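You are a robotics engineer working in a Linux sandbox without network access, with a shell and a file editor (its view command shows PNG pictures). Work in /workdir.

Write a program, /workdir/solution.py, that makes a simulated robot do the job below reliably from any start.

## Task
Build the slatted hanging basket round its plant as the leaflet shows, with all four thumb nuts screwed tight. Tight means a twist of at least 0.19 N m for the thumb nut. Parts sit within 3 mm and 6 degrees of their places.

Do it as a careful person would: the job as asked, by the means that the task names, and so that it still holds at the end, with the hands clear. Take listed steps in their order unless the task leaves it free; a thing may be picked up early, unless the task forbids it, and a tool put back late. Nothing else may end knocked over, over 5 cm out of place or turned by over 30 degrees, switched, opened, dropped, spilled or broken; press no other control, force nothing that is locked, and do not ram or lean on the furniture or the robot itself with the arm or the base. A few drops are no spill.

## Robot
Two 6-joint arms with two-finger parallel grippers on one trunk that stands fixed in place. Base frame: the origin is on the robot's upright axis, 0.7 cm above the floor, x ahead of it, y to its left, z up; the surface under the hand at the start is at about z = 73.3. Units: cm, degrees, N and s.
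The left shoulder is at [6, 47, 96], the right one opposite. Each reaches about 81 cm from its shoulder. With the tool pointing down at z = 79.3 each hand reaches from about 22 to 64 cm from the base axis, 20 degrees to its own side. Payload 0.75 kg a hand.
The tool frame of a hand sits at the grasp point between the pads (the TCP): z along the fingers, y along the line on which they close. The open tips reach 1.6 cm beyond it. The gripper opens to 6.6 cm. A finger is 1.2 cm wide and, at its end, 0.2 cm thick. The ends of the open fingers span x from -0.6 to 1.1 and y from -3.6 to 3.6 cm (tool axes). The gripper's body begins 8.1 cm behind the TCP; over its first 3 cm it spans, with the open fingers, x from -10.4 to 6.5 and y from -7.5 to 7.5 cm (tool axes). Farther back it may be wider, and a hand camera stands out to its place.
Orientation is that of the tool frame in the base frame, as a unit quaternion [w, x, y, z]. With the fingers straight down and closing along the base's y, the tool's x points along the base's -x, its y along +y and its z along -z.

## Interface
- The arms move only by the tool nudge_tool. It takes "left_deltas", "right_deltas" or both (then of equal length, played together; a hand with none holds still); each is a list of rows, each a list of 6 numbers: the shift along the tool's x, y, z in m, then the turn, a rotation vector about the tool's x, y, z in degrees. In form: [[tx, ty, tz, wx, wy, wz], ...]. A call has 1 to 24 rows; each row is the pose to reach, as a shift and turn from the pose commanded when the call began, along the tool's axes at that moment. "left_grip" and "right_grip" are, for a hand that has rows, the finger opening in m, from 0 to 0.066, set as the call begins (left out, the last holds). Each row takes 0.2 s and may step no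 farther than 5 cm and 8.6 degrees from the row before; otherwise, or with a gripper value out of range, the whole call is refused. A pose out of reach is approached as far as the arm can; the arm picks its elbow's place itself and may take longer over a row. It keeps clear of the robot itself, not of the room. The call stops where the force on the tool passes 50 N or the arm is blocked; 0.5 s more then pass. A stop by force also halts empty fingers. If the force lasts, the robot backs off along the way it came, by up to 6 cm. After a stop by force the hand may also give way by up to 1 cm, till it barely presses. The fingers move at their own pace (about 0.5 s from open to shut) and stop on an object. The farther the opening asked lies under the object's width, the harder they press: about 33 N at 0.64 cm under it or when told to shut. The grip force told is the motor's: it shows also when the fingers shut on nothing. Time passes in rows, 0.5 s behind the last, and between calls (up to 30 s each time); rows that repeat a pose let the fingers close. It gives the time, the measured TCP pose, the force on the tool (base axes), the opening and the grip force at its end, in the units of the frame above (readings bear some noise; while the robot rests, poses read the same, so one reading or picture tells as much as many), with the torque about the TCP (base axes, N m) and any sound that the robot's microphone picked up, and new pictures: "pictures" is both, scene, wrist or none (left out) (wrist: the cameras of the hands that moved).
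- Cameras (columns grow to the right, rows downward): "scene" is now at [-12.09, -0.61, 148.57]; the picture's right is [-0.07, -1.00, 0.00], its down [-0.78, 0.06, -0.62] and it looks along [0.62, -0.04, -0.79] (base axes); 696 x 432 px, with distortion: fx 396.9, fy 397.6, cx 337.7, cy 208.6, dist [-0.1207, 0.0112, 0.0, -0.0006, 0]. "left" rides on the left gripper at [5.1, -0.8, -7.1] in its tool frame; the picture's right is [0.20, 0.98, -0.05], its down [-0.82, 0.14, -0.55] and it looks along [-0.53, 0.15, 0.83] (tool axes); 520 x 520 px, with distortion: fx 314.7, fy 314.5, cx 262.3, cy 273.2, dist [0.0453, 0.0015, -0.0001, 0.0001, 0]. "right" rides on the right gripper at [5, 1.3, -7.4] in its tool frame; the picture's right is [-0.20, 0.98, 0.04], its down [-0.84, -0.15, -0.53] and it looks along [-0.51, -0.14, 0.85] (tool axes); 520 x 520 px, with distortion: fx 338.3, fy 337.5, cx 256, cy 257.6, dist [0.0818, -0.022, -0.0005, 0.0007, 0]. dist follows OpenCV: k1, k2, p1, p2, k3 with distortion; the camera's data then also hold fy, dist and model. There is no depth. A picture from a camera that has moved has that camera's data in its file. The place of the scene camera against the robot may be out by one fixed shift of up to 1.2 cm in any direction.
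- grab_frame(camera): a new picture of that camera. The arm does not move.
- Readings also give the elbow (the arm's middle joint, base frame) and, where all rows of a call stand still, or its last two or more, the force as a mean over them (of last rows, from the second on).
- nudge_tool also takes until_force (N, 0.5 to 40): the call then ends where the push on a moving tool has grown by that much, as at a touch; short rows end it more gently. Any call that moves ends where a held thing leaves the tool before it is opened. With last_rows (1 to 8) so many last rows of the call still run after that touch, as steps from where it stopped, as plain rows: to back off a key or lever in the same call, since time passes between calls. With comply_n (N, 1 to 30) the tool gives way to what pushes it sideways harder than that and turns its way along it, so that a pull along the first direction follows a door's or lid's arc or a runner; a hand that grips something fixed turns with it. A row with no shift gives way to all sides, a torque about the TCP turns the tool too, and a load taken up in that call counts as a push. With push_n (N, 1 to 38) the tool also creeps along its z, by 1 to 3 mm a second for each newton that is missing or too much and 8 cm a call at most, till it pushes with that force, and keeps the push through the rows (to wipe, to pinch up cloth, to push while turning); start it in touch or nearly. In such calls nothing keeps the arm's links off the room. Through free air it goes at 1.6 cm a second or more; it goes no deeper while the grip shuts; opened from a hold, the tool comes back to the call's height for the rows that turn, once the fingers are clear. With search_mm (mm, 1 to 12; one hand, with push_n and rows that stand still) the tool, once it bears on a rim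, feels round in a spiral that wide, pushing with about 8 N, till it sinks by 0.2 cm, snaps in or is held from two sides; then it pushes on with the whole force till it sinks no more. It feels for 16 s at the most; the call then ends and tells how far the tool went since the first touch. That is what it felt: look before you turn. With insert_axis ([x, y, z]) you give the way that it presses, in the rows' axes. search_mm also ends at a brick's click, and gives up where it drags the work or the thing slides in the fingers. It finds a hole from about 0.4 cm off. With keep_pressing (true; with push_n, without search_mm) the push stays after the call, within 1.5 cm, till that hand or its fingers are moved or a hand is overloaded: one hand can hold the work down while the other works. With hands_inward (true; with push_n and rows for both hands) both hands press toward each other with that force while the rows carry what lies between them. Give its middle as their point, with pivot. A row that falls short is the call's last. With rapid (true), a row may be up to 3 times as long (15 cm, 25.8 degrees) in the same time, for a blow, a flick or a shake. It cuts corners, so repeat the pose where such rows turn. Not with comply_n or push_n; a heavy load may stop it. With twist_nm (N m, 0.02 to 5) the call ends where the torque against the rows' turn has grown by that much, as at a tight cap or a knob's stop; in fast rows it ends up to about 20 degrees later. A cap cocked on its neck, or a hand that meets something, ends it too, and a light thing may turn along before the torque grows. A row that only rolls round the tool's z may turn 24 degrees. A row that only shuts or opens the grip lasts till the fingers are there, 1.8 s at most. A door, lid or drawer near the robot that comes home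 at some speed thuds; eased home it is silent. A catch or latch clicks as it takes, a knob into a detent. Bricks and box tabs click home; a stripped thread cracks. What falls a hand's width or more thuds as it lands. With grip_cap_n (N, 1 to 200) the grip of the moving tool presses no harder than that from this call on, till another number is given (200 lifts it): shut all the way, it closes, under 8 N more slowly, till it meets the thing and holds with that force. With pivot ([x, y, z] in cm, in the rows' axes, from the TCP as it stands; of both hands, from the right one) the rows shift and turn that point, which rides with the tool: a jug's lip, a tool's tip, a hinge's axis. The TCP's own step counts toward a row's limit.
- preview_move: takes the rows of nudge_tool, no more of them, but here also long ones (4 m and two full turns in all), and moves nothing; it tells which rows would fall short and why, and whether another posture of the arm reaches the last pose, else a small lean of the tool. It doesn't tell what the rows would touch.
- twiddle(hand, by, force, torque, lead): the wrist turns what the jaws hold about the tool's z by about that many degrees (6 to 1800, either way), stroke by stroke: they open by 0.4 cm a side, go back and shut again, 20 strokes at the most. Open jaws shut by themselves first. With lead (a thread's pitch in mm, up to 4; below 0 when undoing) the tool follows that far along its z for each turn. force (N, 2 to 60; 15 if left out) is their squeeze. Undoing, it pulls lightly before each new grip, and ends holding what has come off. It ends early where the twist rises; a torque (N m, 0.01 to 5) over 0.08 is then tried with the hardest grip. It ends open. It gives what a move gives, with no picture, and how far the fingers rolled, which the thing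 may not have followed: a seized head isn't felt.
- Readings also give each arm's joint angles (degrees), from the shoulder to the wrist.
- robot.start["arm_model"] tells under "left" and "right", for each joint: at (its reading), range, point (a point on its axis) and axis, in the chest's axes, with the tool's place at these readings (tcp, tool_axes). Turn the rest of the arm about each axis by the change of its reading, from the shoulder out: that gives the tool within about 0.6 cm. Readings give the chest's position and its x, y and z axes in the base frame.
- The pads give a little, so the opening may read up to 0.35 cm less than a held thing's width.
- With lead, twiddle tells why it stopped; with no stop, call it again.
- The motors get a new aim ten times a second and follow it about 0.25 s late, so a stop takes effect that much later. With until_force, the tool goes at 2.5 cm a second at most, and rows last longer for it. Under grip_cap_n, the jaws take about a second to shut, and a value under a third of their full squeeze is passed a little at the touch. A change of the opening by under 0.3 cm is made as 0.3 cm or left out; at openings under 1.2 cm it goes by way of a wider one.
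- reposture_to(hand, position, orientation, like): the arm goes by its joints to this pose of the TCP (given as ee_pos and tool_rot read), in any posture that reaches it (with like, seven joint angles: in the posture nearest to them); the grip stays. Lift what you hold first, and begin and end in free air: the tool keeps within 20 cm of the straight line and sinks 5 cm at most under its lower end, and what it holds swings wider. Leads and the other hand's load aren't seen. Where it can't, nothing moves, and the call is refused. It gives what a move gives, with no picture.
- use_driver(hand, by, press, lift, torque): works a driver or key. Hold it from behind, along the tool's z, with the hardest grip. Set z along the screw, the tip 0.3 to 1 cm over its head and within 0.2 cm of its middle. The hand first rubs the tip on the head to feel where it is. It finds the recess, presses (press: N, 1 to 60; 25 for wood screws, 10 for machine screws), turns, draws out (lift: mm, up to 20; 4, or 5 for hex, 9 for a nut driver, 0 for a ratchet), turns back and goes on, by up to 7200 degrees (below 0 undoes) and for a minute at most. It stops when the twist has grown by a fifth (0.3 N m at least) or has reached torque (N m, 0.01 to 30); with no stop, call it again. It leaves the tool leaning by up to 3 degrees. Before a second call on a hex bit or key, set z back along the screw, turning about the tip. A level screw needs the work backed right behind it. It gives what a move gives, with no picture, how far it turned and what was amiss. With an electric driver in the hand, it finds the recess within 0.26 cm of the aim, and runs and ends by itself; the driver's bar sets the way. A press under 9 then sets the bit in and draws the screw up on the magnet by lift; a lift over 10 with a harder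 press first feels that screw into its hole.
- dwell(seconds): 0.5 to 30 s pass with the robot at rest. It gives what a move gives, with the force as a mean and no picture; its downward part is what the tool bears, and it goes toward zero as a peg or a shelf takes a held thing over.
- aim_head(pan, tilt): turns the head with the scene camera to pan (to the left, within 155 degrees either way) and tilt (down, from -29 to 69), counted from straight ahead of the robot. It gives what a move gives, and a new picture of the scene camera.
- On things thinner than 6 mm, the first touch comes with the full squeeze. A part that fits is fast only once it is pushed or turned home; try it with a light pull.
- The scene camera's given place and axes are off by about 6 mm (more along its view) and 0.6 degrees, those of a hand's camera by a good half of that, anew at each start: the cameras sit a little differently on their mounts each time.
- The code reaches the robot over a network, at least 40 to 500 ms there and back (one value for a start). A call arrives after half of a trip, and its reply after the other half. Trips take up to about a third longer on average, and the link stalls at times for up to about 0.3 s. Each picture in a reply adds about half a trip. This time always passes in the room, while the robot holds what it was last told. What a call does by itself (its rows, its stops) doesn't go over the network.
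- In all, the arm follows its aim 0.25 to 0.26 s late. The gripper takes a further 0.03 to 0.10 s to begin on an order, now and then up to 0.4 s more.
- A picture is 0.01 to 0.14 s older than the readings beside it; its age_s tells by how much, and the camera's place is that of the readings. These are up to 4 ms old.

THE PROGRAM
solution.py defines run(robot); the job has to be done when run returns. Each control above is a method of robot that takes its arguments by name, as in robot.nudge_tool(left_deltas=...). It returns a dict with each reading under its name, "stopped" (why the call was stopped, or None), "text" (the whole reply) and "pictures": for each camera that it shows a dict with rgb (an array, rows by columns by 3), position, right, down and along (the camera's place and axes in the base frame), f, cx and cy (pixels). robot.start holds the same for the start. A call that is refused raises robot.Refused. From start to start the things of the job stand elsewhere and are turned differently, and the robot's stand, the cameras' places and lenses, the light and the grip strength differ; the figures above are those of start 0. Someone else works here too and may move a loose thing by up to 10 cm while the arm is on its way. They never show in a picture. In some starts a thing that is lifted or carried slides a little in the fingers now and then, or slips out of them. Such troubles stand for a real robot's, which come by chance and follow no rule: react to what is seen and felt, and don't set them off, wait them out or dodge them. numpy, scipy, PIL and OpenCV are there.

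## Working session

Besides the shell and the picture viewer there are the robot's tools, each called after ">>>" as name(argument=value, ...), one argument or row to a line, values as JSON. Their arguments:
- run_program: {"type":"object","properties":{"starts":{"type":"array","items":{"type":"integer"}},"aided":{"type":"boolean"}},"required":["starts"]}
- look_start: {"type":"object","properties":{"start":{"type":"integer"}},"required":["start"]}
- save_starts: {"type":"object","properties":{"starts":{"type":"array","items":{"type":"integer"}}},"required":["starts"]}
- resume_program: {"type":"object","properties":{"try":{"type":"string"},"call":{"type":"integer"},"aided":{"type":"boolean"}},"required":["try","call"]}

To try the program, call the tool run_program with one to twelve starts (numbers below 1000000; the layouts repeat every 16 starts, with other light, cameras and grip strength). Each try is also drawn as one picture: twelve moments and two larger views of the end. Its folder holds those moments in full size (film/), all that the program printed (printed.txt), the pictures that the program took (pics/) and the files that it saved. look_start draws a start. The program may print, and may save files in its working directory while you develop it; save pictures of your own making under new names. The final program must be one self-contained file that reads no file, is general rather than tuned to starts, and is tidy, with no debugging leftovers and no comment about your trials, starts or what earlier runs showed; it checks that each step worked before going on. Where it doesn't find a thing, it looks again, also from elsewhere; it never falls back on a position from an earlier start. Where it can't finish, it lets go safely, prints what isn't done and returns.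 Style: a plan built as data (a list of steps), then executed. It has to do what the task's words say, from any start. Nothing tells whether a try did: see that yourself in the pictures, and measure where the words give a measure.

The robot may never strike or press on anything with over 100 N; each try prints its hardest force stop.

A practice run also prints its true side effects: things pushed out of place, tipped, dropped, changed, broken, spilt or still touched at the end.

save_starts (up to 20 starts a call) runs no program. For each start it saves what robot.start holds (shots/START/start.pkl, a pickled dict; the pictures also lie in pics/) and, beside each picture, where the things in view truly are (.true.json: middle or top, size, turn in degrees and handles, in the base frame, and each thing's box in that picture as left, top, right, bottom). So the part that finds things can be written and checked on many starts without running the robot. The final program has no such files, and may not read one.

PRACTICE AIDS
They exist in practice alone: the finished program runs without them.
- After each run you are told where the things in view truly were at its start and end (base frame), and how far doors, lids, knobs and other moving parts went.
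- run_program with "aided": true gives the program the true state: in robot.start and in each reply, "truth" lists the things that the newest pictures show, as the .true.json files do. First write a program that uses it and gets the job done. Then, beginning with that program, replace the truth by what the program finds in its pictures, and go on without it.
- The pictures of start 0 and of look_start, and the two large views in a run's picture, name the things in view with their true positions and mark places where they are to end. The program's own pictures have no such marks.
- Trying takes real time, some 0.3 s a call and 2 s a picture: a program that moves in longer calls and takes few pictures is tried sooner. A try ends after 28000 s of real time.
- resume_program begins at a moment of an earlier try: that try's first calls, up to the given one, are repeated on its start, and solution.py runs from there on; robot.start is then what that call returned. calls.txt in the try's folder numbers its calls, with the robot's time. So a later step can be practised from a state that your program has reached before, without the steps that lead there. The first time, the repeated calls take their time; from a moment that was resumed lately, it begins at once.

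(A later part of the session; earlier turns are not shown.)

View /workdir/tmp/m.jpg

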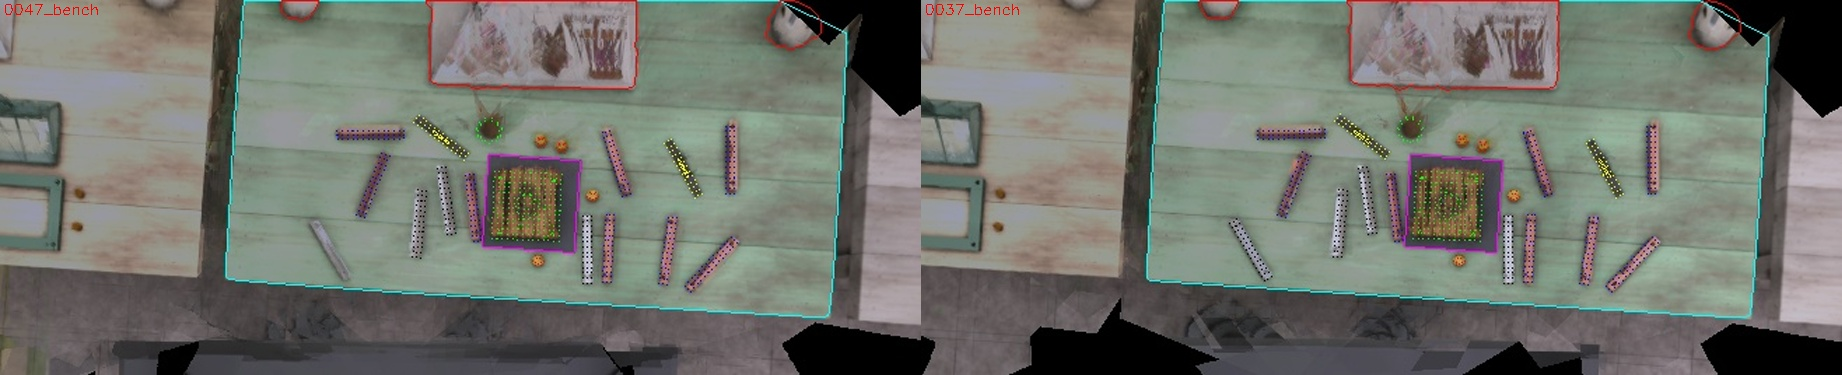

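```bash
cd /workdir && wc -l src/*.py && cat src/90_job.py
```

```text
    22 src/00_head.py
   166 src/10_geometry.py
   277 src/20_arm.py
    93 src/30_calib.py
   213 src/40_parts.py
   185 src/50_see.py
   277 src/60_bench.py
   206 src/70_choose.py
   158 src/80_hand.py
   291 src/85_build.py
   178 src/90_job.py
  2066 total

# ---------------------------------------------------------------- the job

class Job:
    """The robot at its table. Each step of the plan is one of these methods."""

    def __init__(self, robot):
        self.robot = robot
        self.arms = {side: Arm(robot, side) for side in ("left", "right")}
        self.bench = self.planner = self.busy = None
        self.hands, self.surveys = {}, 0

    def hand(self, arm):
        """The hand of this arm, once the other one is out of its way."""
        if self.busy is not arm:
            self.park()
        self.busy = arm
        return self.hands[arm]

    def park(self):
        if self.busy:
            self.hands[self.busy].travel(self.busy.above(*SURVEY_VIEWS[-1]))
        self.busy = None

    def look_round(self):
        """Pictures of the table from both hands, from slightly other places each time."""
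        shift = np.array([7, -2, 1, 12, 0, 0]) * np.sin(2 * self.surveys)
        self.surveys += 1
        return [arm.swing(arm.above(*(place + shift)), hold=2, grip=WIDE_OPEN, look=True)
                for arm in self.arms.values() for place in SURVEY_VIEWS]

    def survey(self):
        for arm in self.arms.values():
            arm.slide(arm.pose.raised(max(0.0, SURVEY_VIEWS[0][2] - arm.pose.p[2])))
            arm.anchor()
            arm.swing(arm.above(*SURVEY_VIEWS[-1]))
        views = self.look_round()
        height = calibrate(self.arms, views)
        for arm in self.arms.values():
            arm.balance = balance_of([view for view in views if view.arm is arm], height)
        bench = Bench(views, height)
        bench.take_stock(views)
        self.bench, self.planner = bench, Planner(bench, list(self.arms.values()))
        self.hands = {arm: Builder(arm, self.planner) for arm in self.arms.values()}
        dev.bench(bench, views)  # DEV

    def recover(self):
        """After a setback: empty the hand, and see anew where everything is."""
        self.let_go()
        if self.bench:
            self.bench.take_stock(self.look_round())
            dev.bench(self.bench, None)  # DEV
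            if self.bench.measured:
                self.make_room()

    def move(self, part, wanted=()):
        """Lay a part upright where the builder can take it with a wanted grasp. Tells whether there was a way."""
        for _ in range(7):
            move = self.planner.next_move(part, wanted)
            if not move:
                break
            arm, grasp, spot = move
            dev.log("MOVE", arm.side, part.kind, part.tilt, part.pose.p, "to", spot.p, spot.yaw, spot.R[2, 2], grasp.cost)  # DEV
            if self.hand(arm).take(part, grasp):
                self.hand(arm).put_down(spot)
                if not part.tilt:
                    return True
        return False

    def make_room(self):
        for part in self.planner.in_the_way():
            self.move(part)

    def set_floor(self):
        bench, planner = self.bench, self.planner
        bench.site, grasp = planner.choose_site()
        dev.log("SITE", planner.builder.side, bench.floor.pose.p, bench.site.p, bench.site.yaw - bench.floor.pose.yaw)  # DEV
        self.make_room()
        if grasp:
            self.hand(planner.builder).take(bench.floor, planner.floor_grasp(bench.site, bench.loose()) or grasp)
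            self.hand(planner.builder).put_down(bench.site)
        self.hand(planner.builder).measure_floor()
        self.make_room()

    def builder(self):
        """The builder's hand, once the floor is known to stand where it can work on it."""
        if not self.bench.measured:
            if any(part.built for part in self.bench.parts):
                self.hand(self.planner.builder).measure_floor()
            else:
                self.set_floor()
        return self.hand(self.planner.builder)

    def fetch(self, kind, seat):
        """Bring a part of this kind into the builder's hand. Returns its pose in the seat and where to let go."""
        bench, planner = self.bench, self.planner
        for _ in range(6):
            parts = sorted(bench.loose(kind), key=lambda part: planner.builder.reach_to(part.pose.p))
            if not parts:
                raise Setback(f"{NAMES[kind]} is missing")
            fittings = planner.fittings(bench.floor, kind, seat, planner.room(parts[0] if kind == "plant" else None))
            ways = [(cost + fittings[grasp][0], part, grasp) for part in parts if not part.tilt
                    for cost, grasp in planner.takes(planner.builder, part, fittings)]
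            if ways:
                cost, part, grasp = min(ways, key=lambda way: way[0])
                _, pose, drop = fittings[grasp]
                dev.log("TAKE", kind, part.pose.p, cost, grasp.cost, "drop", drop)  # DEV
                if self.builder().take(part, grasp):
                    return bench.floor.pose.inverse @ pose, drop
            elif not fittings or not any(self.move(part, list(fittings)) for part in parts):
                break
        raise Setback(f"no hand can bring {NAMES[kind]} to its seat")

    def build_in(self, kind, seat):
        hand = self.builder()
        if not self.bench.built_at(kind, seat):
            put_in = {"plant": hand.set_plant, "nut": hand.start_nut}.get(kind, hand.thread)
            put_in(*self.fetch(kind, seat))
        if kind != "nut":
            hand.check_seat(self.bench.built_at(kind, seat))

    def tighten(self, seat):
        self.build_in("nut", seat)
        twist = self.builder().tighten(self.bench.built_at("nut", seat))
        print(f"A nut is tight at {twist:.2f} N m.")

    def let_go(self):
        """Empty the hand and take it away from the work."""
        if self.busy:
            self.hands[self.busy].give_up()
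            self.park()

    def attempt(self, action, arguments):
        """Carry out a step, recovering after each setback. Returns what kept it from being done, if anything did."""
        trouble = None
        for _ in range(ATTEMPTS):
            try:
                if trouble:
                    self.recover()
                action(self, *arguments)
                return None
            except Exception as error:
                trouble = error
                print(f"Setback: {error}.")
                dev.trouble(error)  # DEV
        return trouble


ATTEMPTS = 5
LAYERS = ("brown", "brown", "white", "white", "brown", "brown", "strap")
NUT_SEATS = [seat_of("nut", len(LAYERS), corner) for corner in range(4)]

PLAN = [("look over the table", Job.survey, ()),
        ("stand the floor within reach", Job.set_floor, ()),
        ("stand the plant in its ring", Job.build_in, ("plant", seat_of("plant", 0, 0))),
        ("fetch what the basket would put out of reach", Job.make_room, ()),
        *[(f"thread {NAMES[kind]} of layer {layer + 1} on the rods", Job.build_in, (kind, seat_of(kind, layer, side)))
          for layer, kind in enumerate(LAYERS) for side in (-1, 1)],
        *[step for number, seat in enumerate(NUT_SEATS, 1)
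          for step in ((f"start nut {number} on its rod", Job.build_in, ("nut", seat)),
                       (f"screw nut {number} tight", Job.tighten, (seat,)))],
        ("see that the plant still stands in its ring", Job.build_in, ("plant", seat_of("plant", 0, 0))),
        ("take the hands away", Job.let_go, ())]


def run(robot):
    robot = dev.begin(robot)  # DEV
    job = Job(robot)
    for done, (title, action, arguments) in enumerate(PLAN):
        job, skip = dev.step(job, done, title)  # DEV
        if skip: continue  # DEV
        trouble = job.attempt(action, arguments)
        if trouble:
            job.attempt(Job.let_go, ())
            print(f"Could not {title}: {trouble}.")
            print("Not done: " + "; ".join(step[0] for step in PLAN[done:]) + ".")
            return
    print("The basket is built round its plant, with all four nuts tight.")
```

```bash
cd /workdir && cat src/50_see.py
```

```text
# ---------------------------------------------------------------- finding things

TABLE_PAINT = np.array([0.88, 1.0, 0.89])


def ramp(value, zero, one):
    return np.clip((value - zero) / (one - zero), 0, 1)


def balance_of(views, table):
    """The colour gains of a camera that give the table ahead of the robot its known paint."""
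    ahead = np.stack(np.meshgrid(np.arange(30.0, 62), np.arange(-45.0, 45), [table]), -1)[:, :, 0]
    colours = np.vstack([sample(view.rgb, view.project(ahead))[view.shows(view.project(ahead))] for view in views])
    mint = colours[:, 1].astype(float) - colours[:, 0]
    return TABLE_PAINT / np.median(colours[mint >= np.percentile(mint, 90) - 12], 0)


def likeness(colour, kind):
    """How well colours, balanced against the table's paint, suit a kind of thing (0 to 1)."""
    red, green, blue = np.moveaxis(colour + 0.02, -1, 0)
    warmth, yellow = (red - blue) / red, (green - blue) / np.maximum(red - blue, 0.01)
    mint = 1 - (red + blue) / (2 * green)
    if kind in ("brown", "floor"):
        return ramp(red / green, 1.05, 1.18) * ramp(yellow, 0.74, 0.62) * ramp(yellow, -0.2, 0) * ramp(red, 0.45, 0.8)
    if kind == "pot":
        return ramp(red / green, 1.06, 1.16) * ramp(yellow, 0.8, 0.66) * ramp(yellow, -0.2, 0) * ramp(red, 0.15, 0.25)
    if kind == "white":
        return ramp(np.minimum(red, blue), 0.98, 1.14) * ramp(mint, 0.095, 0.055)
    if kind == "strap":
        return ramp(green, 0.88, 0.7) * ramp(warmth, 0.25, 0.14) * ramp(mint, 0.11, 0.06)
    if kind == "nut":
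        return ramp(warmth, 0.1, 0.25) * ramp(yellow, 0.51, 0.65) * ramp(yellow, 1.5, 1.3) * ramp(red, 0.35, 0.55)
    if kind == "flower":
        return ramp(mint, -0.35, -0.7) * ramp(blue / green, 1.1, 1.4) * ramp(red, 0.3, 0.5)
    tint = ramp(red / green, 0.99, 0.94) * ramp(mint, 0.03, 0.07) * ramp(blue / green, 0.66, 0.76)
    return tint * ramp(green, 0.45, 0.6)


class Chart:
    """Views laid over each other on a level plane, as if seen from straight above."""

    def __init__(self, views, middle, spans, cell=0.25, steep=0.5, hiding=()):
        axes = [np.arange(-span, span + cell / 2, cell) for span in spans]
        self.points = np.stack(np.meshgrid(*axes, [0.0], indexing="ij"), -1)[:, :, 0] + middle
        self.cell = cell
        layers = np.full((*self.points.shape, len(views)), 255, np.uint8)
        for k, view in enumerate(views):
            pixels, sight = view.project(self.points), unit(self.points - view.pose.p)
            good = view.shows(pixels) & (sight[..., 2] < -steep) & (sight @ view.pose.R[:, 2] > 0.3)
            if hiding:
                good &= sample(sum(view.silhouette(part.skin()) for part in hiding), pixels) == 0
            layers[good, :, k] = np.minimum(sample(view.colour, pixels)[good] * 120, 254)
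        layers.sort(-1)
        count = (layers < 255).sum(-1, keepdims=True)
        self.seen = count[..., 0, 0] > 0
        middles = np.take_along_axis(layers, np.concatenate([np.maximum(count - 1, 0), count], -1) // 2, -1)
        self.colour = (middles.mean(-1) / 120 * self.seen[..., None]).astype(np.float32)

    def like(self, kind):
        return (likeness(self.colour, kind) * self.seen).astype(np.float32)

    def match(self, kind, scale, allowed, least=0.45):
        """The parts of a kind that show in the chart, with their scores, best first."""
        length, width, height = SIZE[kind]
        axis = np.arange(-int((length * 0.72 + 2) / self.cell), int((length * 0.72 + 2) / self.cell) + 1)
        around = np.stack(np.meshgrid(axis, axis, [0], indexing="ij"), -1)[:, :, 0] * self.cell / scale
        evidence = (self.like(kind) - 0.4) * self.seen
        best, yaws = np.zeros(self.seen.shape, np.float32), np.zeros(self.seen.shape)
        for yaw in [0] if kind == "nut" else range(0, 180, 3):
            x, y, _ = np.moveaxis(np.abs(around @ rot_z(yaw)), -1, 0)
            if kind == "nut":
                body = np.hypot(x, y) < length / 2
                beside = [np.abs(np.hypot(x, y) - length) < 0.5]
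            elif kind == "floor":
                body = (x < length / 2) & (y < 6.9) & (np.abs(wrap(y, 3)) < 0.9)
                beside = [(x < 5) & (y < 6) & ~body, np.abs(np.maximum(x, y) - 8.2) < 0.5]
            else:
                body = (x < length / 2) & (y < width / 2)
                beside = [(x < length / 2) & (np.abs(y - width) < 0.7), (np.abs(x - length / 2 - 1) < 0.8) & (y < 1)]
            kernel = body / body.sum() - sum(zone / zone.sum() for zone in beside) / len(beside)
            score = cv2.filter2D(evidence, -1, kernel.astype(np.float32), borderType=cv2.BORDER_CONSTANT)
            yaws[score > best] = yaw
            best = np.maximum(best, score)
        best *= allowed
        found = []
        while best.max() > least:
            index = np.unravel_index(best.argmax(), best.shape)
            pose = Pose(self.points[index] - UP * height * scale, rot_z(yaws[index]))
            found.append((float(best[index]), Part(kind, pose, scale)))
            best[np.all(np.abs(pose.inverse(self.points)[..., :2]) < [length / 2 + 1, width / 2 + 1], -1)] = 0
        return found


def find_plant(views, places, scale):
    """The plant at the one of these places where the most views show a pot under blossoms."""
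    votes = []
    for kind, heights, blur in (("pot", (1, 2.5), 2), ("flower", (12, 14.5), 9)):
        total, count = 0, 0.5
        for view in views:
            mask = cv2.GaussianBlur(likeness(view.colour, kind), (0, 0), blur)
            for height in heights:
                points = places + UP * height * scale
                pixels = view.project(points)
                good = view.shows(pixels) & ((points - view.pose.p) @ view.pose.R[:, 2] > 3)
                total, count = total + good * sample(mask, pixels[None])[0], count + good
        votes.append(total / count)
    score = (votes[0] + 0.15) * votes[1]
    return Part("plant", Pose(places[score.argmax()]), scale) if score.max() > 0.05 else None


PROBE = np.arange(-45, 45.1, 0.5)


def probe_edges(part, view, spread, model):
    """For each edge point in sight: the contrast peaks across it, its weight and how it moves with the pose."""
    points = part.at(model[:, 0])
    sight = view.pose.p - points
    facing = np.einsum("nkj,nj->nk", model[:, 2:] @ part.pose.R.T, sight) > 0
    pixels = view.project(points)
    along = view.project(points + 0.02 * model[:, 1] @ part.pose.R.T) - pixels + 1e-9
    sharp = np.sum(model[:, 2] * model[:, 3], 1) < 0.9
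    weight = np.where(facing.all(1), 0.7 * sharp, facing.any(1)) * ramp(norm(along) * norm(sight) / view.f, 0, 0.014)
    keep = (weight > 0.1) & view.shows(pixels) & (sight @ view.pose.R[:, 2] < -2)
    if part.kind == "plant":
        keep &= np.sum(model[:, 0, :2] * unit((sight @ part.pose.R)[:, :2]), 1) > -0.3
    if part.kind == "nut":
        keep &= (norm(model[:, 0, :2]) > 1) | ((model[:, 0, 2] > 1) == (sight @ part.pose.R[:, 2] > 0))
    if keep.sum() < 12:
        return None
    pixels, along = pixels[keep], unit(along[keep])
    across = along[:, ::-1] * [1, -1]
    lines = pixels[:, None] + across[:, None] * PROBE[:, None]
    profile = sum(sample(view.colour, lines + along[:, None] * k) for k in (-1.5, 0, 1.5)) + 0.5
    slope = 2 * ndimage.gaussian_filter1d(profile, 1.8, axis=1, order=1) / ndimage.uniform_filter1d(profile, 25, axis=1)
    contrast = norm(2 * slope - slope.mean(-1, keepdims=True))
    peaks = (contrast >= ndimage.maximum_filter1d(contrast, 5, axis=1)) * contrast ** 2 / (contrast ** 2 + 0.04 ** 2)
    moves = [np.sum((view.project(part.varied(step).at(model[keep, 0])) - pixels) * across, 1) * 100
             for step in spread / 100]
    return peaks, weight[keep], np.array(moves).T


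def spread_about(centre, amounts):
    """Shifts and turns about a frame given in a part's own frame, as rows for fit_edges."""
    changes = [centre.nudged(step) @ centre.inverse for step in np.diag(amounts) if step.any()]
    return [np.r_[change.p, to_rotvec(change.R), 0] for change in changes]


def fit_edges(part, views, spread, models=None):
    """The part moved so that its edges suit the views, and the share of them that does.

    The spread tells how far it may be off: three shifts and three turns in its own axes, and the scale.
    A matrix gives such changes as its rows. models may give, for each view, the edges to look for.
    """
    models = models or [model_edges(part.kind)] * len(views)
    spread = np.diag(spread) if np.ndim(spread) == 1 else np.array(spread)
    spread = spread[spread.any(1)]
    dice = np.random.default_rng(0)
    change, share = np.zeros(len(spread)), 0.0
    for scatter in (1.0, 0.3, 0.0):
        probes = [probe_edges(part.varied(change @ spread), view, spread, model) for view, model in zip(views, models)]
        if not any(probes):
            return part, 0.0
        peaks, weight, moves = (np.concatenate(column) for column in zip(*filter(None, probes)))
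        step = np.zeros(len(spread))
        if scatter:
            few = dice.permutation(len(peaks))[:500]
            trials = dice.normal(0, scatter, (1500, len(spread)))
            for _ in range(7):
                blur = max(0.8, 0.25 * np.std(trials @ moves[few].T, 0).mean())
                near = np.minimum(ndimage.gaussian_filter1d(peaks[few], 2 * blur, axis=1) * 5 * blur, 1)
                index = np.round((trials @ moves[few].T - PROBE[0]) * 2).astype(int).clip(0, len(PROBE) - 1)
                merit = near[np.arange(len(few)), index] @ weight[few] / weight[few].sum()
                best = trials[np.argsort(0.008 * norm(change + trials) ** 2 - merit)[:60]]
                base, one, other = (dice.choice(best, 700) for _ in range(3))
                trials = np.vstack([best, base + 0.5 * (one - other)])
            step = best[0]
        for blur in (1.5, 1.2, 1, 0.8, 0.8, 0.8):
            pull = peaks * np.exp(-0.5 * ((PROBE - (moves @ step)[:, None]) / blur) ** 2)
            mass = pull.sum(1) + 1e-9
            trust = weight * mass / 4
            step = np.linalg.solve(moves.T * trust @ moves + np.eye(len(spread)),
                                   moves.T @ (trust * (pull @ PROBE) / mass) - change)
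        change, share = change + step, float(np.average(mass > 0.25, weights=weight))
    return part.varied(change @ spread), share
```

```bash
cd /workdir && cat src/00_head.py src/10_geometry.py src/20_arm.py src/30_calib.py
```

```text
"""Build the slatted hanging basket round its plant.

Lengths are in cm, angles in degrees, all places in the robot's base frame.
"""
import copy
import itertools
from dataclasses import dataclass, replace
from functools import cache, cached_property

import cv2
import numpy as np
from scipy import ndimage
from scipy.sparse import coo_matrix
from scipy.sparse.csgraph import connected_components
from scipy.spatial.transform import Rotation
import devlog as dev  # DEV


class Setback(Exception):
    """An attempt went wrong in a way that another attempt may put right."""


# ---------------------------------------------------------------- geometry

UP = np.array([0.0, 0.0, 1.0])


def rot_x(angle):
    c, s = np.cos(np.radians(angle)), np.sin(np.radians(angle))
    return np.array([[1, 0, 0], [0, c, -s], [0, s, c]])


def rot_y(angle):
    c, s = np.cos(np.radians(angle)), np.sin(np.radians(angle))
    return np.array([[c, 0, s], [0, 1, 0], [-s, 0, c]])


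def rot_z(angle):
    c, s = np.cos(np.radians(angle)), np.sin(np.radians(angle))
    return np.array([[c, -s, 0], [s, c, 0], [0, 0, 1]])


def from_rotvec(vector):
    return cv2.Rodrigues(np.radians(np.asarray(vector, float)))[0]


def to_rotvec(matrix):
    return Rotation.from_matrix(matrix).as_rotvec(degrees=True)


def norm(vectors):
    return np.linalg.norm(vectors, axis=-1)


def unit(vectors):
    return vectors / (norm(vectors)[..., None] + 1e-12)


def heading(vector):
    return float(np.degrees(np.arctan2(vector[1], vector[0])))


def wrap(angle, period=360.0):
    return (angle + period / 2) % period - period / 2


def circle(radius, z=0.0, count=24):
    angles = (np.arange(count) + 0.5) * 2 * np.pi / count
    return np.c_[radius * np.cos(angles), radius * np.sin(angles), np.full(count, z)]


class Pose:
    """A rigid frame: its origin p and the matrix R whose columns are its axes."""

    def __init__(self, p=(0, 0, 0), R=np.eye(3)):
        self.p, self.R = np.array(p, float), np.array(R, float)

    def __matmul__(self, other):
        return Pose(self.p + self.R @ other.p, self.R @ other.R)

    def __call__(self, points):
        return np.asarray(points, float) @ self.R.T + self.p

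    @property
    def inverse(self):
        return Pose(-self.p @ self.R, self.R.T)

    @property
    def yaw(self):
        return heading(self.R[:, 0])

    def shifted(self, shift):
        return Pose(self.p + shift, self.R)

    def raised(self, height):
        return self.shifted(UP * height)

    def nudged(self, change):
        """The pose after a shift and a turn (six numbers) along its own axes."""
        return self @ Pose(change[:3], from_rotvec(change[3:6]))

    def towards(self, other, share):
        turn = to_rotvec(self.R.T @ other.R) * share
        return Pose(self.p + (other.p - self.p) * share, self.R @ from_rotvec(turn))


FINGERS_DOWN = np.diag([-1.0, 1.0, -1.0])


# ---------------------------------------------------------------- pictures

class View:
    """A picture with its lens and the pose of the camera that took it."""

    def __init__(self, picture, arm=None):
        self.rgb = np.ascontiguousarray(picture["rgb"], np.uint8)
        self.f = float(picture["f"])
        self.matrix = np.array([[self.f, 0, picture["cx"]],
                                [0, picture.get("fy", self.f), picture["cy"]], [0, 0, 1]])
        self.dist = np.array(picture.get("dist", np.zeros(5)), float)
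        axes = np.array([picture["right"], picture["down"], picture["along"]], float).T
        self.pose = Pose(picture["position"], Rotation.from_matrix(axes).as_matrix())
        self.clear = np.ones(self.rgb.shape[:2], bool)
        if arm is not None:
            self.arm, self.side, self.motors, self.gap = arm, arm.side, arm.motors.copy(), arm.gap
            self.attach(arm)

    def attach(self, arm):
        """Take the camera's pose from the arm's calibration and blank out the fingers."""
        self.tool = arm.pose_at(self.motors)
        self.pose = self.tool @ arm.mount
        self.clear[:] = True
        for side in (-1, 1):
            self.blank(self.tool(finger_points(self.gap, side)), 13 if arm.calibrated else 61)

    def blank(self, points, margin=13):
        """Disregard what the convex body spanned by these points hides."""
        self.clear &= cv2.dilate(self.silhouette(points), np.ones((margin, margin), np.uint8)) == 0

    def in_tool_frame(self):
        twin = copy.copy(self)
        twin.pose = self.arm.mount
        return twin

    @cached_property
    def colour(self):
        """The picture, balanced against the table's paint."""
        return cv2.GaussianBlur((self.rgb * self.arm.balance).astype(np.float32), (0, 0), 0.6)

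    def project(self, points):
        local = (np.asarray(points, float) - self.pose.p) @ self.pose.R
        x, y = np.moveaxis(local[..., :2] / np.maximum(local[..., 2:], 0.3), -1, 0)
        k1, k2, p1, p2, k3 = self.dist
        r2 = np.minimum(x * x + y * y, 3.0)
        radial = 1 + r2 * (k1 + r2 * (k2 + r2 * k3))
        u = x * radial + 2 * p1 * x * y + p2 * (r2 + 2 * x * x)
        v = y * radial + 2 * p2 * x * y + p1 * (r2 + 2 * y * y)
        return np.stack([u, v], -1) * self.matrix.diagonal()[:2] + self.matrix[:2, 2]

    def local_rays(self, pixels):
        pixels = np.asarray(pixels, float)
        flat = cv2.undistortPointsIter(pixels.reshape(-1, 1, 2), self.matrix, self.dist, None, None,
                                       (cv2.TERM_CRITERIA_COUNT, 20, 0)).reshape(-1, 2)
        return unit(np.c_[flat, np.ones(len(flat))]).reshape(*pixels.shape[:-1], 3)

    def shows(self, pixels, border=2):
        """Which pixels lie inside the picture and beside the fingers."""
        rows, cols = self.clear.shape
        u, v = np.moveaxis(np.round(pixels).astype(int), -1, 0)
        inside = (u >= border) & (u < cols - border) & (v >= border) & (v < rows - border)
        return inside & self.clear[v.clip(0, rows - 1), u.clip(0, cols - 1)]

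    def silhouette(self, points):
        """Mask of the convex body spanned by these points."""
        mask = np.zeros(self.rgb.shape[:2], np.uint8)
        points = points[(points - self.pose.p) @ self.pose.R[:, 2] > 0.3]
        if len(points) > 2:
            pixels = np.round(self.project(points)).clip(-20000, 20000).astype(np.int32)
            cv2.fillConvexPoly(mask, cv2.convexHull(pixels), 1)
        return mask


def sample(image, pixels):
    """Interpolated values of an image on a two-dimensional array of pixel places."""
    return cv2.remap(image, np.asarray(pixels, np.float32), None, cv2.INTER_LINEAR,
                     borderMode=cv2.BORDER_REPLICATE)


# ---------------------------------------------------------------- arms

FINGERTIP = 1.6           # how far the tips reach beyond the grasp point
WIDE_OPEN, SHUT = 6.6, 0.08
WRIST_TO_TOOL = np.array([[0.0, 0, 1], [0, 1, 0], [-1, 0, 0]])
MOTOR_LOW = np.array([-100.0, -60, 24, -150, 8, -168])
MOTOR_HIGH = np.array([100.0, 69.3, 165, 150, 122, 168])
STIFFNESS = np.array([3.5, 3.5, 4.2, 1.0, 1.0, 0.25])      # of the motors, in N m for each degree
# A finger's cross-sections, from the tip back: z, lowest x, highest x, thickness.
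FINGER = np.array([[1.6, -0.6, 0.7, 0.2], [-1.4, -1.5, 1.6, 1.3],
                   [-4.8, -2.6, 2.6, 2.0], [-7.8, -2.3, 2.3, 2.2]])


@cache
def finger_points(gap, side):
    """Points on the surface of one finger, in the tool frame."""
    z = np.linspace(FINGER[-1, 0], FINGER[0, 0], 15)
    low, high, thick = (np.interp(z, FINGER[::-1, 0], FINGER[::-1, k]) for k in (1, 2, 3))
    return np.vstack([np.c_[low + (high - low) * across, side * (gap / 2 + thick * out), z]
                      for across in (0, 0.25, 0.5, 0.75, 1) for out in (0, 1)])


def box_points(xs, ys, zs, step=0.9):
    spans = [np.linspace(a, b, int(np.ceil((b - a) / step)) + 1) for a, b in (xs, ys, zs)]
    grid = np.stack(np.meshgrid(*spans, indexing="ij"), -1)
    shell = np.ones(grid.shape[:3], bool)
    shell[1:-1, 1:-1, 1:-1] = False
    return grid[shell]


class Arm:
    """One arm: its kinematics, its calibration and its moves, which make up for joint friction."""

    def __init__(self, robot, side):
        self.robot, self.side = robot, side
        self.inward = 1 if side == "right" else -1
        model = robot.start["arm_model"][side]
        points = np.array(model["point"]) + robot.start["chest position"]
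        self.shoulder = points[1]
        start = self._angles(model["at"])
        self.upper = (points[3] - points[1]) @ rot_z(start[0]) @ rot_y(start[1]) * [1, 0, 1]
        self.fore = norm(points[5] - points[3])
        self.hand = norm(np.subtract(model["tcp"], model["point"][5]))
        self.offsets = np.zeros(6)
        self.calibrated = False
        # Where a motor comes to rest against its aim after moving down (row 0) or up (row 1).
        self.lag = np.array([[0.15, 1.15, 0.6, 0.3, 0.3, 0.15], [-0.15, -0.7, -0.45, -0.2, -0.2, -0.15]])
        self.sense = np.zeros(6)
        self.read(robot.start)
        self.aim, self.anchored = self.motors.copy(), False
        self.mount = self.pose.inverse @ View(robot.start["pictures"][side]).pose
        self.body = np.vstack([box_points((-1.9, 1.9), (-7.5, 7.5), (-10.2, -7.8)),
                               box_points((-3, 3), (-3.5, 3.5), (-17, -9), 1.5),
                               box_points((-10.4, -3), (-2.2, 2.2), (-14, -10), 1.2),
                               box_points((-3, 1.4), (-1, 1), (-2, 0.4)) + self.mount.p])

    def _angles(self, reading):
        return np.delete(reading, 2) * [self.inward, 1, 1, self.inward, 1, self.inward]

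    def forward(self, joints):
        upper = rot_z(joints[0]) @ rot_y(joints[1])
        fore = upper @ rot_y(joints[2] - 90)
        hand = fore @ rot_x(joints[3]) @ rot_y(joints[4]) @ rot_x(joints[5])
        tip = self.shoulder + upper @ self.upper + fore[:, 0] * self.fore + hand[:, 0] * self.hand
        return Pose(tip, hand @ WRIST_TO_TOOL)

    def pose_at(self, motors):
        return self.forward(motors + self.offsets)

    @property
    def pose(self):
        return self.pose_at(self.motors)

    def solve(self, pose, margin=0.0):
        """The motor angles that put the tool at this pose, or None if it is out of reach."""
        wrist = pose.p - pose.R[:, 2] * self.hand - self.shoulder
        span, upper = norm(wrist), norm(self.upper)
        bend = (span ** 2 - upper ** 2 - self.fore ** 2) / (2 * upper * self.fore)
        if abs(bend) >= 1:
            return None
        crook = np.arctan2(self.upper[0], self.upper[2])
        rise = np.arccos((span ** 2 + upper ** 2 - self.fore ** 2) / (2 * span * upper))
        base = np.degrees([np.arctan2(wrist[1], wrist[0]),
                           np.arctan2(norm(wrist[:2]), wrist[2]) - rise - crook, np.arccos(bend) + crook])
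        m = (rot_z(base[0]) @ rot_y(base[1] + base[2] - 90)).T @ pose.R @ WRIST_TO_TOOL.T
        hand = np.degrees([np.arctan2(m[1, 0], -m[2, 0]), np.arccos(np.clip(m[0, 0], -1, 1)),
                           np.arctan2(m[0, 1], m[0, 2])])
        motors, margin = np.r_[base, hand] - self.offsets, margin * np.array([1, 0.5, 0.7, 1, 1.5, 1])
        if np.any(motors < MOTOR_LOW + margin) or np.any(motors > MOTOR_HIGH - margin):
            return None
        return motors

    def reach_to(self, point):
        return norm(np.asarray(point)[..., :2] - self.shoulder[:2])

    def forearm(self, motors):
        """Points along the arm's middle line from the wrist to the elbow."""
        joints, tool = motors + self.offsets, self.pose_at(motors)
        elbow = self.shoulder + rot_z(joints[0]) @ rot_y(joints[1]) @ self.upper
        return np.linspace(tool([0, 0, -self.hand]), elbow, 12)

    def jacobian(self, motors, point=(0, 0, 0)):
        """Shift of a point of the tool frame for one degree of each motor."""
        here = self.forward(motors)(point)
        return np.array([self.forward(motors + step)(point) - here for step in np.eye(6) * 0.01]).T * 100

    def read(self, reply):
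        """Take over a reply's readings; the tool's place refines the rounded joint angles."""
        rough = self._angles(reply[f"{self.side}_joint angles"])
        slope = self.jacobian(rough)
        miss = reply[f"{self.side}_ee_pos"] - self.forward(rough).p
        self.motors = rough + slope.T @ np.linalg.solve(slope @ slope.T + 0.15 * np.eye(3), miss)
        self.gap = reply[f"{self.side}_finger_gap"]
        self.force = np.array(reply[f"{self.side}_force"])
        self.twist = -self.forward(self.motors).R[:, 2] @ reply[f"{self.side}_ft_torque"]

    def send(self, aims, grip=None, look=False, **options):
        """Play a list of motor aims as rows. Returns the hand camera's view if one is asked for."""
        aims = list(aims)
        while aims:
            batch, aims = aims[:20], aims[20:]
            origin = self.forward(self.aim).inverse
            steps = [origin @ self.forward(aim) for aim in batch]
            call = {f"{self.side}_deltas": [np.r_[s.p / 100, to_rotvec(s.R)].tolist() for s in steps]}
            if grip is not None:
                call[f"{self.side}_grip"] = float(np.clip(grip, 0, WIDE_OPEN)) / 100
            if look and not aims:
                call["pictures"] = "wrist"
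            reply = self.robot.nudge_tool(**call, **options)
            self.read(reply)
            self.aim = batch[-1].copy()
            if reply["stopped"]:
                self.aim, self.anchored = self.motors.copy(), False
                raise Setback(f"the {self.side} arm was stopped: {reply['stopped']}")
        return View(reply["pictures"][self.side], self) if look else None

    def anchor(self):
        """In free air, give the arm an absolute aim, so that later rows start from a known pose."""
        if not self.anchored:
            motors = np.clip(self.motors, MOTOR_LOW, MOTOR_HIGH)
            pose = self.forward(motors)
            like = np.insert(motors * [self.inward, 1, 1, self.inward, 1, self.inward], 2, 0)
            quaternion = np.roll(Rotation.from_matrix(pose.R).as_quat(), 1)
            reply = self.robot.reposture_to(hand=self.side, position=pose.p.tolist(),
                                            orientation=quaternion.tolist(), like=like.tolist())
            self.read(reply)
            self.aim, self.anchored = motors, not reply["stopped"]

    def _lead(self, sense):
        """How far each aim must lie ahead for a motor that moves in this sense (0: rests)."""
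        return -(self.lag[0] * (1 - sense) + self.lag[1] * (1 + sense)) / 2

    def follow(self, path, hold=0, learn=True, **options):
        """Move along a list of motor angles, one to a row."""
        path = np.array([self.motors, *path])
        travel = np.abs(np.diff(path, axis=0)).sum(0)
        aims = []
        for before, after in zip(path, path[1:]):
            self.sense = np.where(np.abs(after - before) > 1e-4, np.sign(after - before), self.sense) * (travel > 0.03)
            aims += self._between(aims[-1] if aims else self.aim, after + self._lead(self.sense), 4.8, 8.4)
        view = self.send(aims + aims[-1:] * hold, **options)
        if learn:
            last_run = (path[-1] - np.where(self.sense > 0, path.min(0), path.max(0))) * self.sense
            moved = np.abs(self.motors - path[0]) > 0.05
            for joint in np.flatnonzero((last_run > 0.03) & (self.sense != 0)):
                miss = np.clip(self.motors[joint] - path[-1, joint], -0.6, 0.6)
                self.lag[int(self.sense[joint] > 0), joint] += (0.35 if moved[joint] else 0.6) * miss
        return view

    def _between(self, start, end, shift, turn):
        """Motor angles from start (left out) to end in steps of at most this shift and turn."""
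        count = 1
        while True:
            path = [start + (end - start) * k / count for k in range(count + 1)]
            poses = [self.forward(motors) for motors in path]
            worst = max(max(norm(b.p - a.p) / shift, norm(to_rotvec(a.R.T @ b.R)) / turn)
                        for a, b in zip(poses, poses[1:]))
            worst = max(worst, np.abs(end - start).max() / count / 12)
            if worst <= 1:
                return path[1:]
            count = max(count + 1, int(count * worst))

    def reach(self, pose):
        motors = self.solve(pose)
        if motors is None:
            raise Setback(f"a pose is out of the {self.side} arm's reach")
        return motors

    def line(self, start, end, step):
        """Motor angles along a straight line of the tool."""
        count = max(1, int(np.ceil(max(norm(end.p - start.p) / step, norm(to_rotvec(start.R.T @ end.R)) / 7))))
        return [self.reach(start.towards(end, (k + 1) / count)) for k in range(count)]

    def sweep(self, start, end):
        """Motor angles along the joints' shortest way, with a pause at its start so that no corner is cut."""
        return [start] + self._between(start, end, 3.4, 7.5)

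    def level_sweep(self, start, end):
        """Like sweep, but by way of a pose in which a load is as level as at both ends."""
        middle, turn = (start + end) / 2, self.pose_at(start).towards(self.pose_at(end), 0.5).R
        stops = [self.solve(Pose(self.pose_at(middle).p, rot_z(yaw) @ turn)) for yaw in (0, 180)]
        stop = min((stop for stop in stops if stop is not None), key=lambda stop: norm(stop - middle), default=middle)
        return self.sweep(start, stop) + self.sweep(stop, end)

    def way(self, start, pose):
        """Motor angles to a pose: along a straight line if the arm can follow one."""
        try:
            return [start] + self.line(self.pose_at(start), pose, 2.5)
        except Setback:
            return self.sweep(start, self.reach(pose))

    def slide(self, *poses, step=2.5, **options):
        """Move the tool in straight lines through these poses."""
        path = []
        for start, end in zip((self.pose, *poses), poses):
            path += self.line(start, end, step)
        return self.follow(path, **options)

    def swing(self, pose, **options):
        """Move to a pose by the joints' shortest way."""
        return self.follow(self.sweep(self.motors, self.reach(pose))[1:], **options)

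    def settle(self, pose, tolerance, points=((0, 0, 0),), slack=0.15, tries=10):
        """Correct until these tool points lie within tolerance sideways, and within slack in height."""
        wanted = self.reach(pose)
        weights = np.tile([1 / tolerance, 1 / tolerance, 1 / slack], len(points))
        slope = np.vstack([self.jacobian(wanted + self.offsets, point) for point in points]) * weights[:, None]
        for attempt in range(tries + 1):
            miss = pose(points) - self.pose(points)
            error = wanted - self.motors
            if norm(miss[:, :2]).max() < tolerance and np.abs(miss[:, 2]).max() < slack and np.abs(error).max() < 1.2:
                return True
            if attempt < tries:
                self.follow([self.motors + self._fewest_motors(slope, miss.ravel() * weights, error)], hold=1)
        return False

    @staticmethod
    def _fewest_motors(slope, miss, error):
        """The correction with the least expected miss: each motor that moves adds its own scatter."""
        scatter = np.array([0.07, 0.1, 0.1, 0.16, 0.16, 0.12])
        slope, miss = np.vstack([slope, np.eye(6) / 0.9]), np.r_[miss, error / 0.9]
        best, least = error, np.inf
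        for used in itertools.product((False, True), repeat=6):
            used = np.array(used)
            if used.any():
                step = np.zeros(6)
                step[used] = np.linalg.lstsq(slope[:, used], miss, rcond=None)[0]
                likely = np.sign(step) * np.maximum(np.abs(step), 1.5 * scatter)
                cost = np.sum((slope @ likely - miss) ** 2) + np.sum((slope * scatter * used) ** 2)
                if cost < least:
                    best, least = step, cost
        return best

    def rest(self, rows=1, **options):
        """Hold still, to work the fingers or to take a picture."""
        return self.send([self.aim] * rows, **options)

    def roll(self, angle, **options):
        """Turn the last joint alone to this angle."""
        angles = np.linspace(self.aim[5], angle, int(abs(angle - self.aim[5]) / 23.5) + 2)[1:]
        return self.send([np.r_[self.aim[:5], value] for value in angles], **options)

    def press(self, force):
        """Push with this force (N) on whatever keeps the tool where it is."""
        torques = self.jacobian(self.motors + self.offsets).T @ force * np.degrees(0.01)
        self.sense[:] = 0
        aim = self.motors + self._lead(self.sense) + torques / STIFFNESS
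        aim[5] = self.motors[5]
        self.send([(self.aim + aim) / 2, aim])

    def above(self, bearing, radius, height, yaw=0.0, pitch=0.0, roll=0.0):
        """A pose with the fingers about downward, given round the shoulder; angles count inward."""
        facing = rot_z(self.inward * bearing)
        turn = rot_z(self.inward * yaw) @ rot_y(-pitch) @ rot_x(self.inward * roll)
        return Pose(self.shoulder * [1, 1, 0] + facing @ [radius, 0, height], facing @ turn @ FINGERS_DOWN)


# ---------------------------------------------------------------- calibration

# Views round each shoulder: bearing, radius, height, yaw, pitch, roll.
SURVEY_VIEWS = [
    (-12, 40, 103, 20, -8, 0), (12, 42, 104, 65, 0, 12), (35, 42, 101, 35, -12, 0), (58, 40, 104, 10, -10, 0),
    (55, 34, 103, -35, 0, 0), (30, 27, 102, -95, -12, 0), (40, 34, 102, -115, -12, 0), (45, 44, 101, -75, 5, 12),
    (28, 46, 103, -10, 5, -20), (15, 40, 102, -55, -5, -12), (40, 28, 106, 0, -10, 18), (20, 30, 101, 10, 8, -18),
    (5, 40, 101, 15, -18, 0), (0, 27, 104, -15, -5, 18), (-10, 27, 102, 130, -12, 0), (-30, 27, 102, 130, -12, 0),
    (-22, 36, 101, 50, 0, -15), (-38, 31, 106, -35, 0, 0), (-28, 27, 104, 0, -8, 0)]


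def feature_tracks(views):
    """Features seen in several views: for each sighting its view, its track and its ray."""
    sift = cv2.SIFT_create(1400, contrastThreshold=0.01, enable_precise_upscale=True)
    rays, codes = [], []
    for view in views:
        grey = cv2.cvtColor(view.rgb, cv2.COLOR_RGB2GRAY)
        spots, code = sift.detectAndCompute(grey, view.clear.astype(np.uint8))
        rays.append(view.local_rays([spot.pt for spot in spots]))
        codes.append(np.sqrt(code / code.sum(1, keepdims=True)))
    first = np.cumsum([0] + [len(r) for r in rays])
    links = []
    for i, j in itertools.combinations(range(len(views)), 2):
        alike = codes[i] @ codes[j].T
        own = np.arange(len(alike))
        match, best = alike.argmax(1), alike.max(1)
        mutual = best >= alike.max(0)[match]
        alike[own, match] = 0
        a = own[mutual & (1 - best < 0.6 * (1 - alike.max(1)))]
        if len(a) < 14:
            continue
        flat = [r[:, :2] / r[:, 2:] for r in (rays[i][a], rays[j][match[a]])]
        agree = cv2.findEssentialMat(*flat, np.eye(3), cv2.RANSAC, 0.99, 1.2 / views[i].f, 150)[1]
        if agree is not None and agree.sum() >= 12:
            a = a[agree.ravel() > 0]
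            links.append(np.c_[first[i] + a, first[j] + match[a]])
    if not links:
        raise Setback("the hand cameras' pictures have nothing in common")
    links = np.vstack(links)
    graph = coo_matrix((np.ones(len(links)), links.T), shape=(first[-1], first[-1]))
    track = connected_components(graph, directed=False)[1]
    seen_in = np.repeat(np.arange(len(views)), np.diff(first))
    sightings = np.bincount(track)
    distinct = np.bincount(np.unique(np.c_[track, seen_in], axis=0)[:, 0])
    keep = ((sightings >= 2) & (sightings == distinct))[track]
    return seen_in[keep], np.unique(track[keep], return_inverse=True)[1], np.vstack(rays)[keep]


def calibrate(arms, views):
    """Find the joints' zero errors and the hand cameras' seats. Returns the table's height."""
    seen_in, track, rays = feature_tracks(views)
    gather = coo_matrix((np.ones(len(track)), (track, np.arange(len(track))))).tocsr()
    spread = np.tile([0.5, 0.6, 0.8, 3, 3, 3, 0.3, 0.3, 0.3, 0.25, 0.25, 0.25], len(arms))

    def triangulate(errors, weights):
        errors = dict(zip(arms, errors.reshape(-1, 12)))
        poses = [arms[v.side].forward(v.motors + errors[v.side][:6]) @ arms[v.side].mount.nudged(errors[v.side][6:])
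                 for v in views]
        origins = np.array([pose.p for pose in poses])[seen_in]
        along = np.einsum("nij,nj->ni", np.array([pose.R for pose in poses])[seen_in], rays)
        across = (np.eye(3) * 1.000001 - along[:, :, None] * along[:, None]) * weights[:, None, None] ** 2
        points = np.linalg.solve((gather @ across.reshape(-1, 9)).reshape(-1, 3, 3),
                                 (gather @ np.einsum("nij,nj->ni", across, origins))[..., None])[..., 0]
        sight = points[track] - origins
        return points, (unit(sight) - along) * views[0].f, norm(sight)

    errors, trust, distance = np.zeros(len(spread)), np.ones(len(track)), np.full(len(track), 40.0)
    for blur in (30, 15, 8, 4, 2, 1, 1, 0.6, 0.6, 0.6, 0.6, 0.6):
        points, miss, distance = triangulate(errors, trust / distance)
        trust = (distance > 12) / (1 + (norm(miss) / blur / 2) ** 2) + 1e-4
        sound = (gather @ (trust > 0.6) >= 3) & (np.abs(points[:, 2] - 74) < 4) & (np.abs(points[:, 1]) < 75)
        heights = points[sound, 2]
        if len(heights) < 15:
            raise Setback("too little of the table was recognised")
        table = heights[np.exp(-((heights[:, None] - heights) / 0.2) ** 2).sum(1).argmax()]
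        level = sound * (blur <= 1) * 3 / (1 + ((points[:, 2] - table) / 0.2) ** 2) + 1e-9

        def residuals(trial):
            places, off, _ = triangulate(trial, trust / distance)
            uneven = places[:, 2] - np.average(places[:, 2], weights=level ** 2)
            return np.r_[(off * trust[:, None]).ravel(), uneven * level, trial / spread]

        now = residuals(errors)
        slope = np.array([residuals(errors + step) - now for step in np.eye(len(errors)) * 1e-3]).T * 1e3
        errors -= np.linalg.solve(slope.T @ slope, slope.T @ now)
    table = np.average(triangulate(errors, trust / distance)[0][:, 2], weights=level ** 2)
    for arm, own in zip(arms.values(), errors.reshape(-1, 12)):
        arm.offsets, arm.mount, arm.calibrated = own[:6], arm.mount.nudged(own[6:]), True
    for view in views:
        view.attach(arms[view.side])
    return float(table)
```

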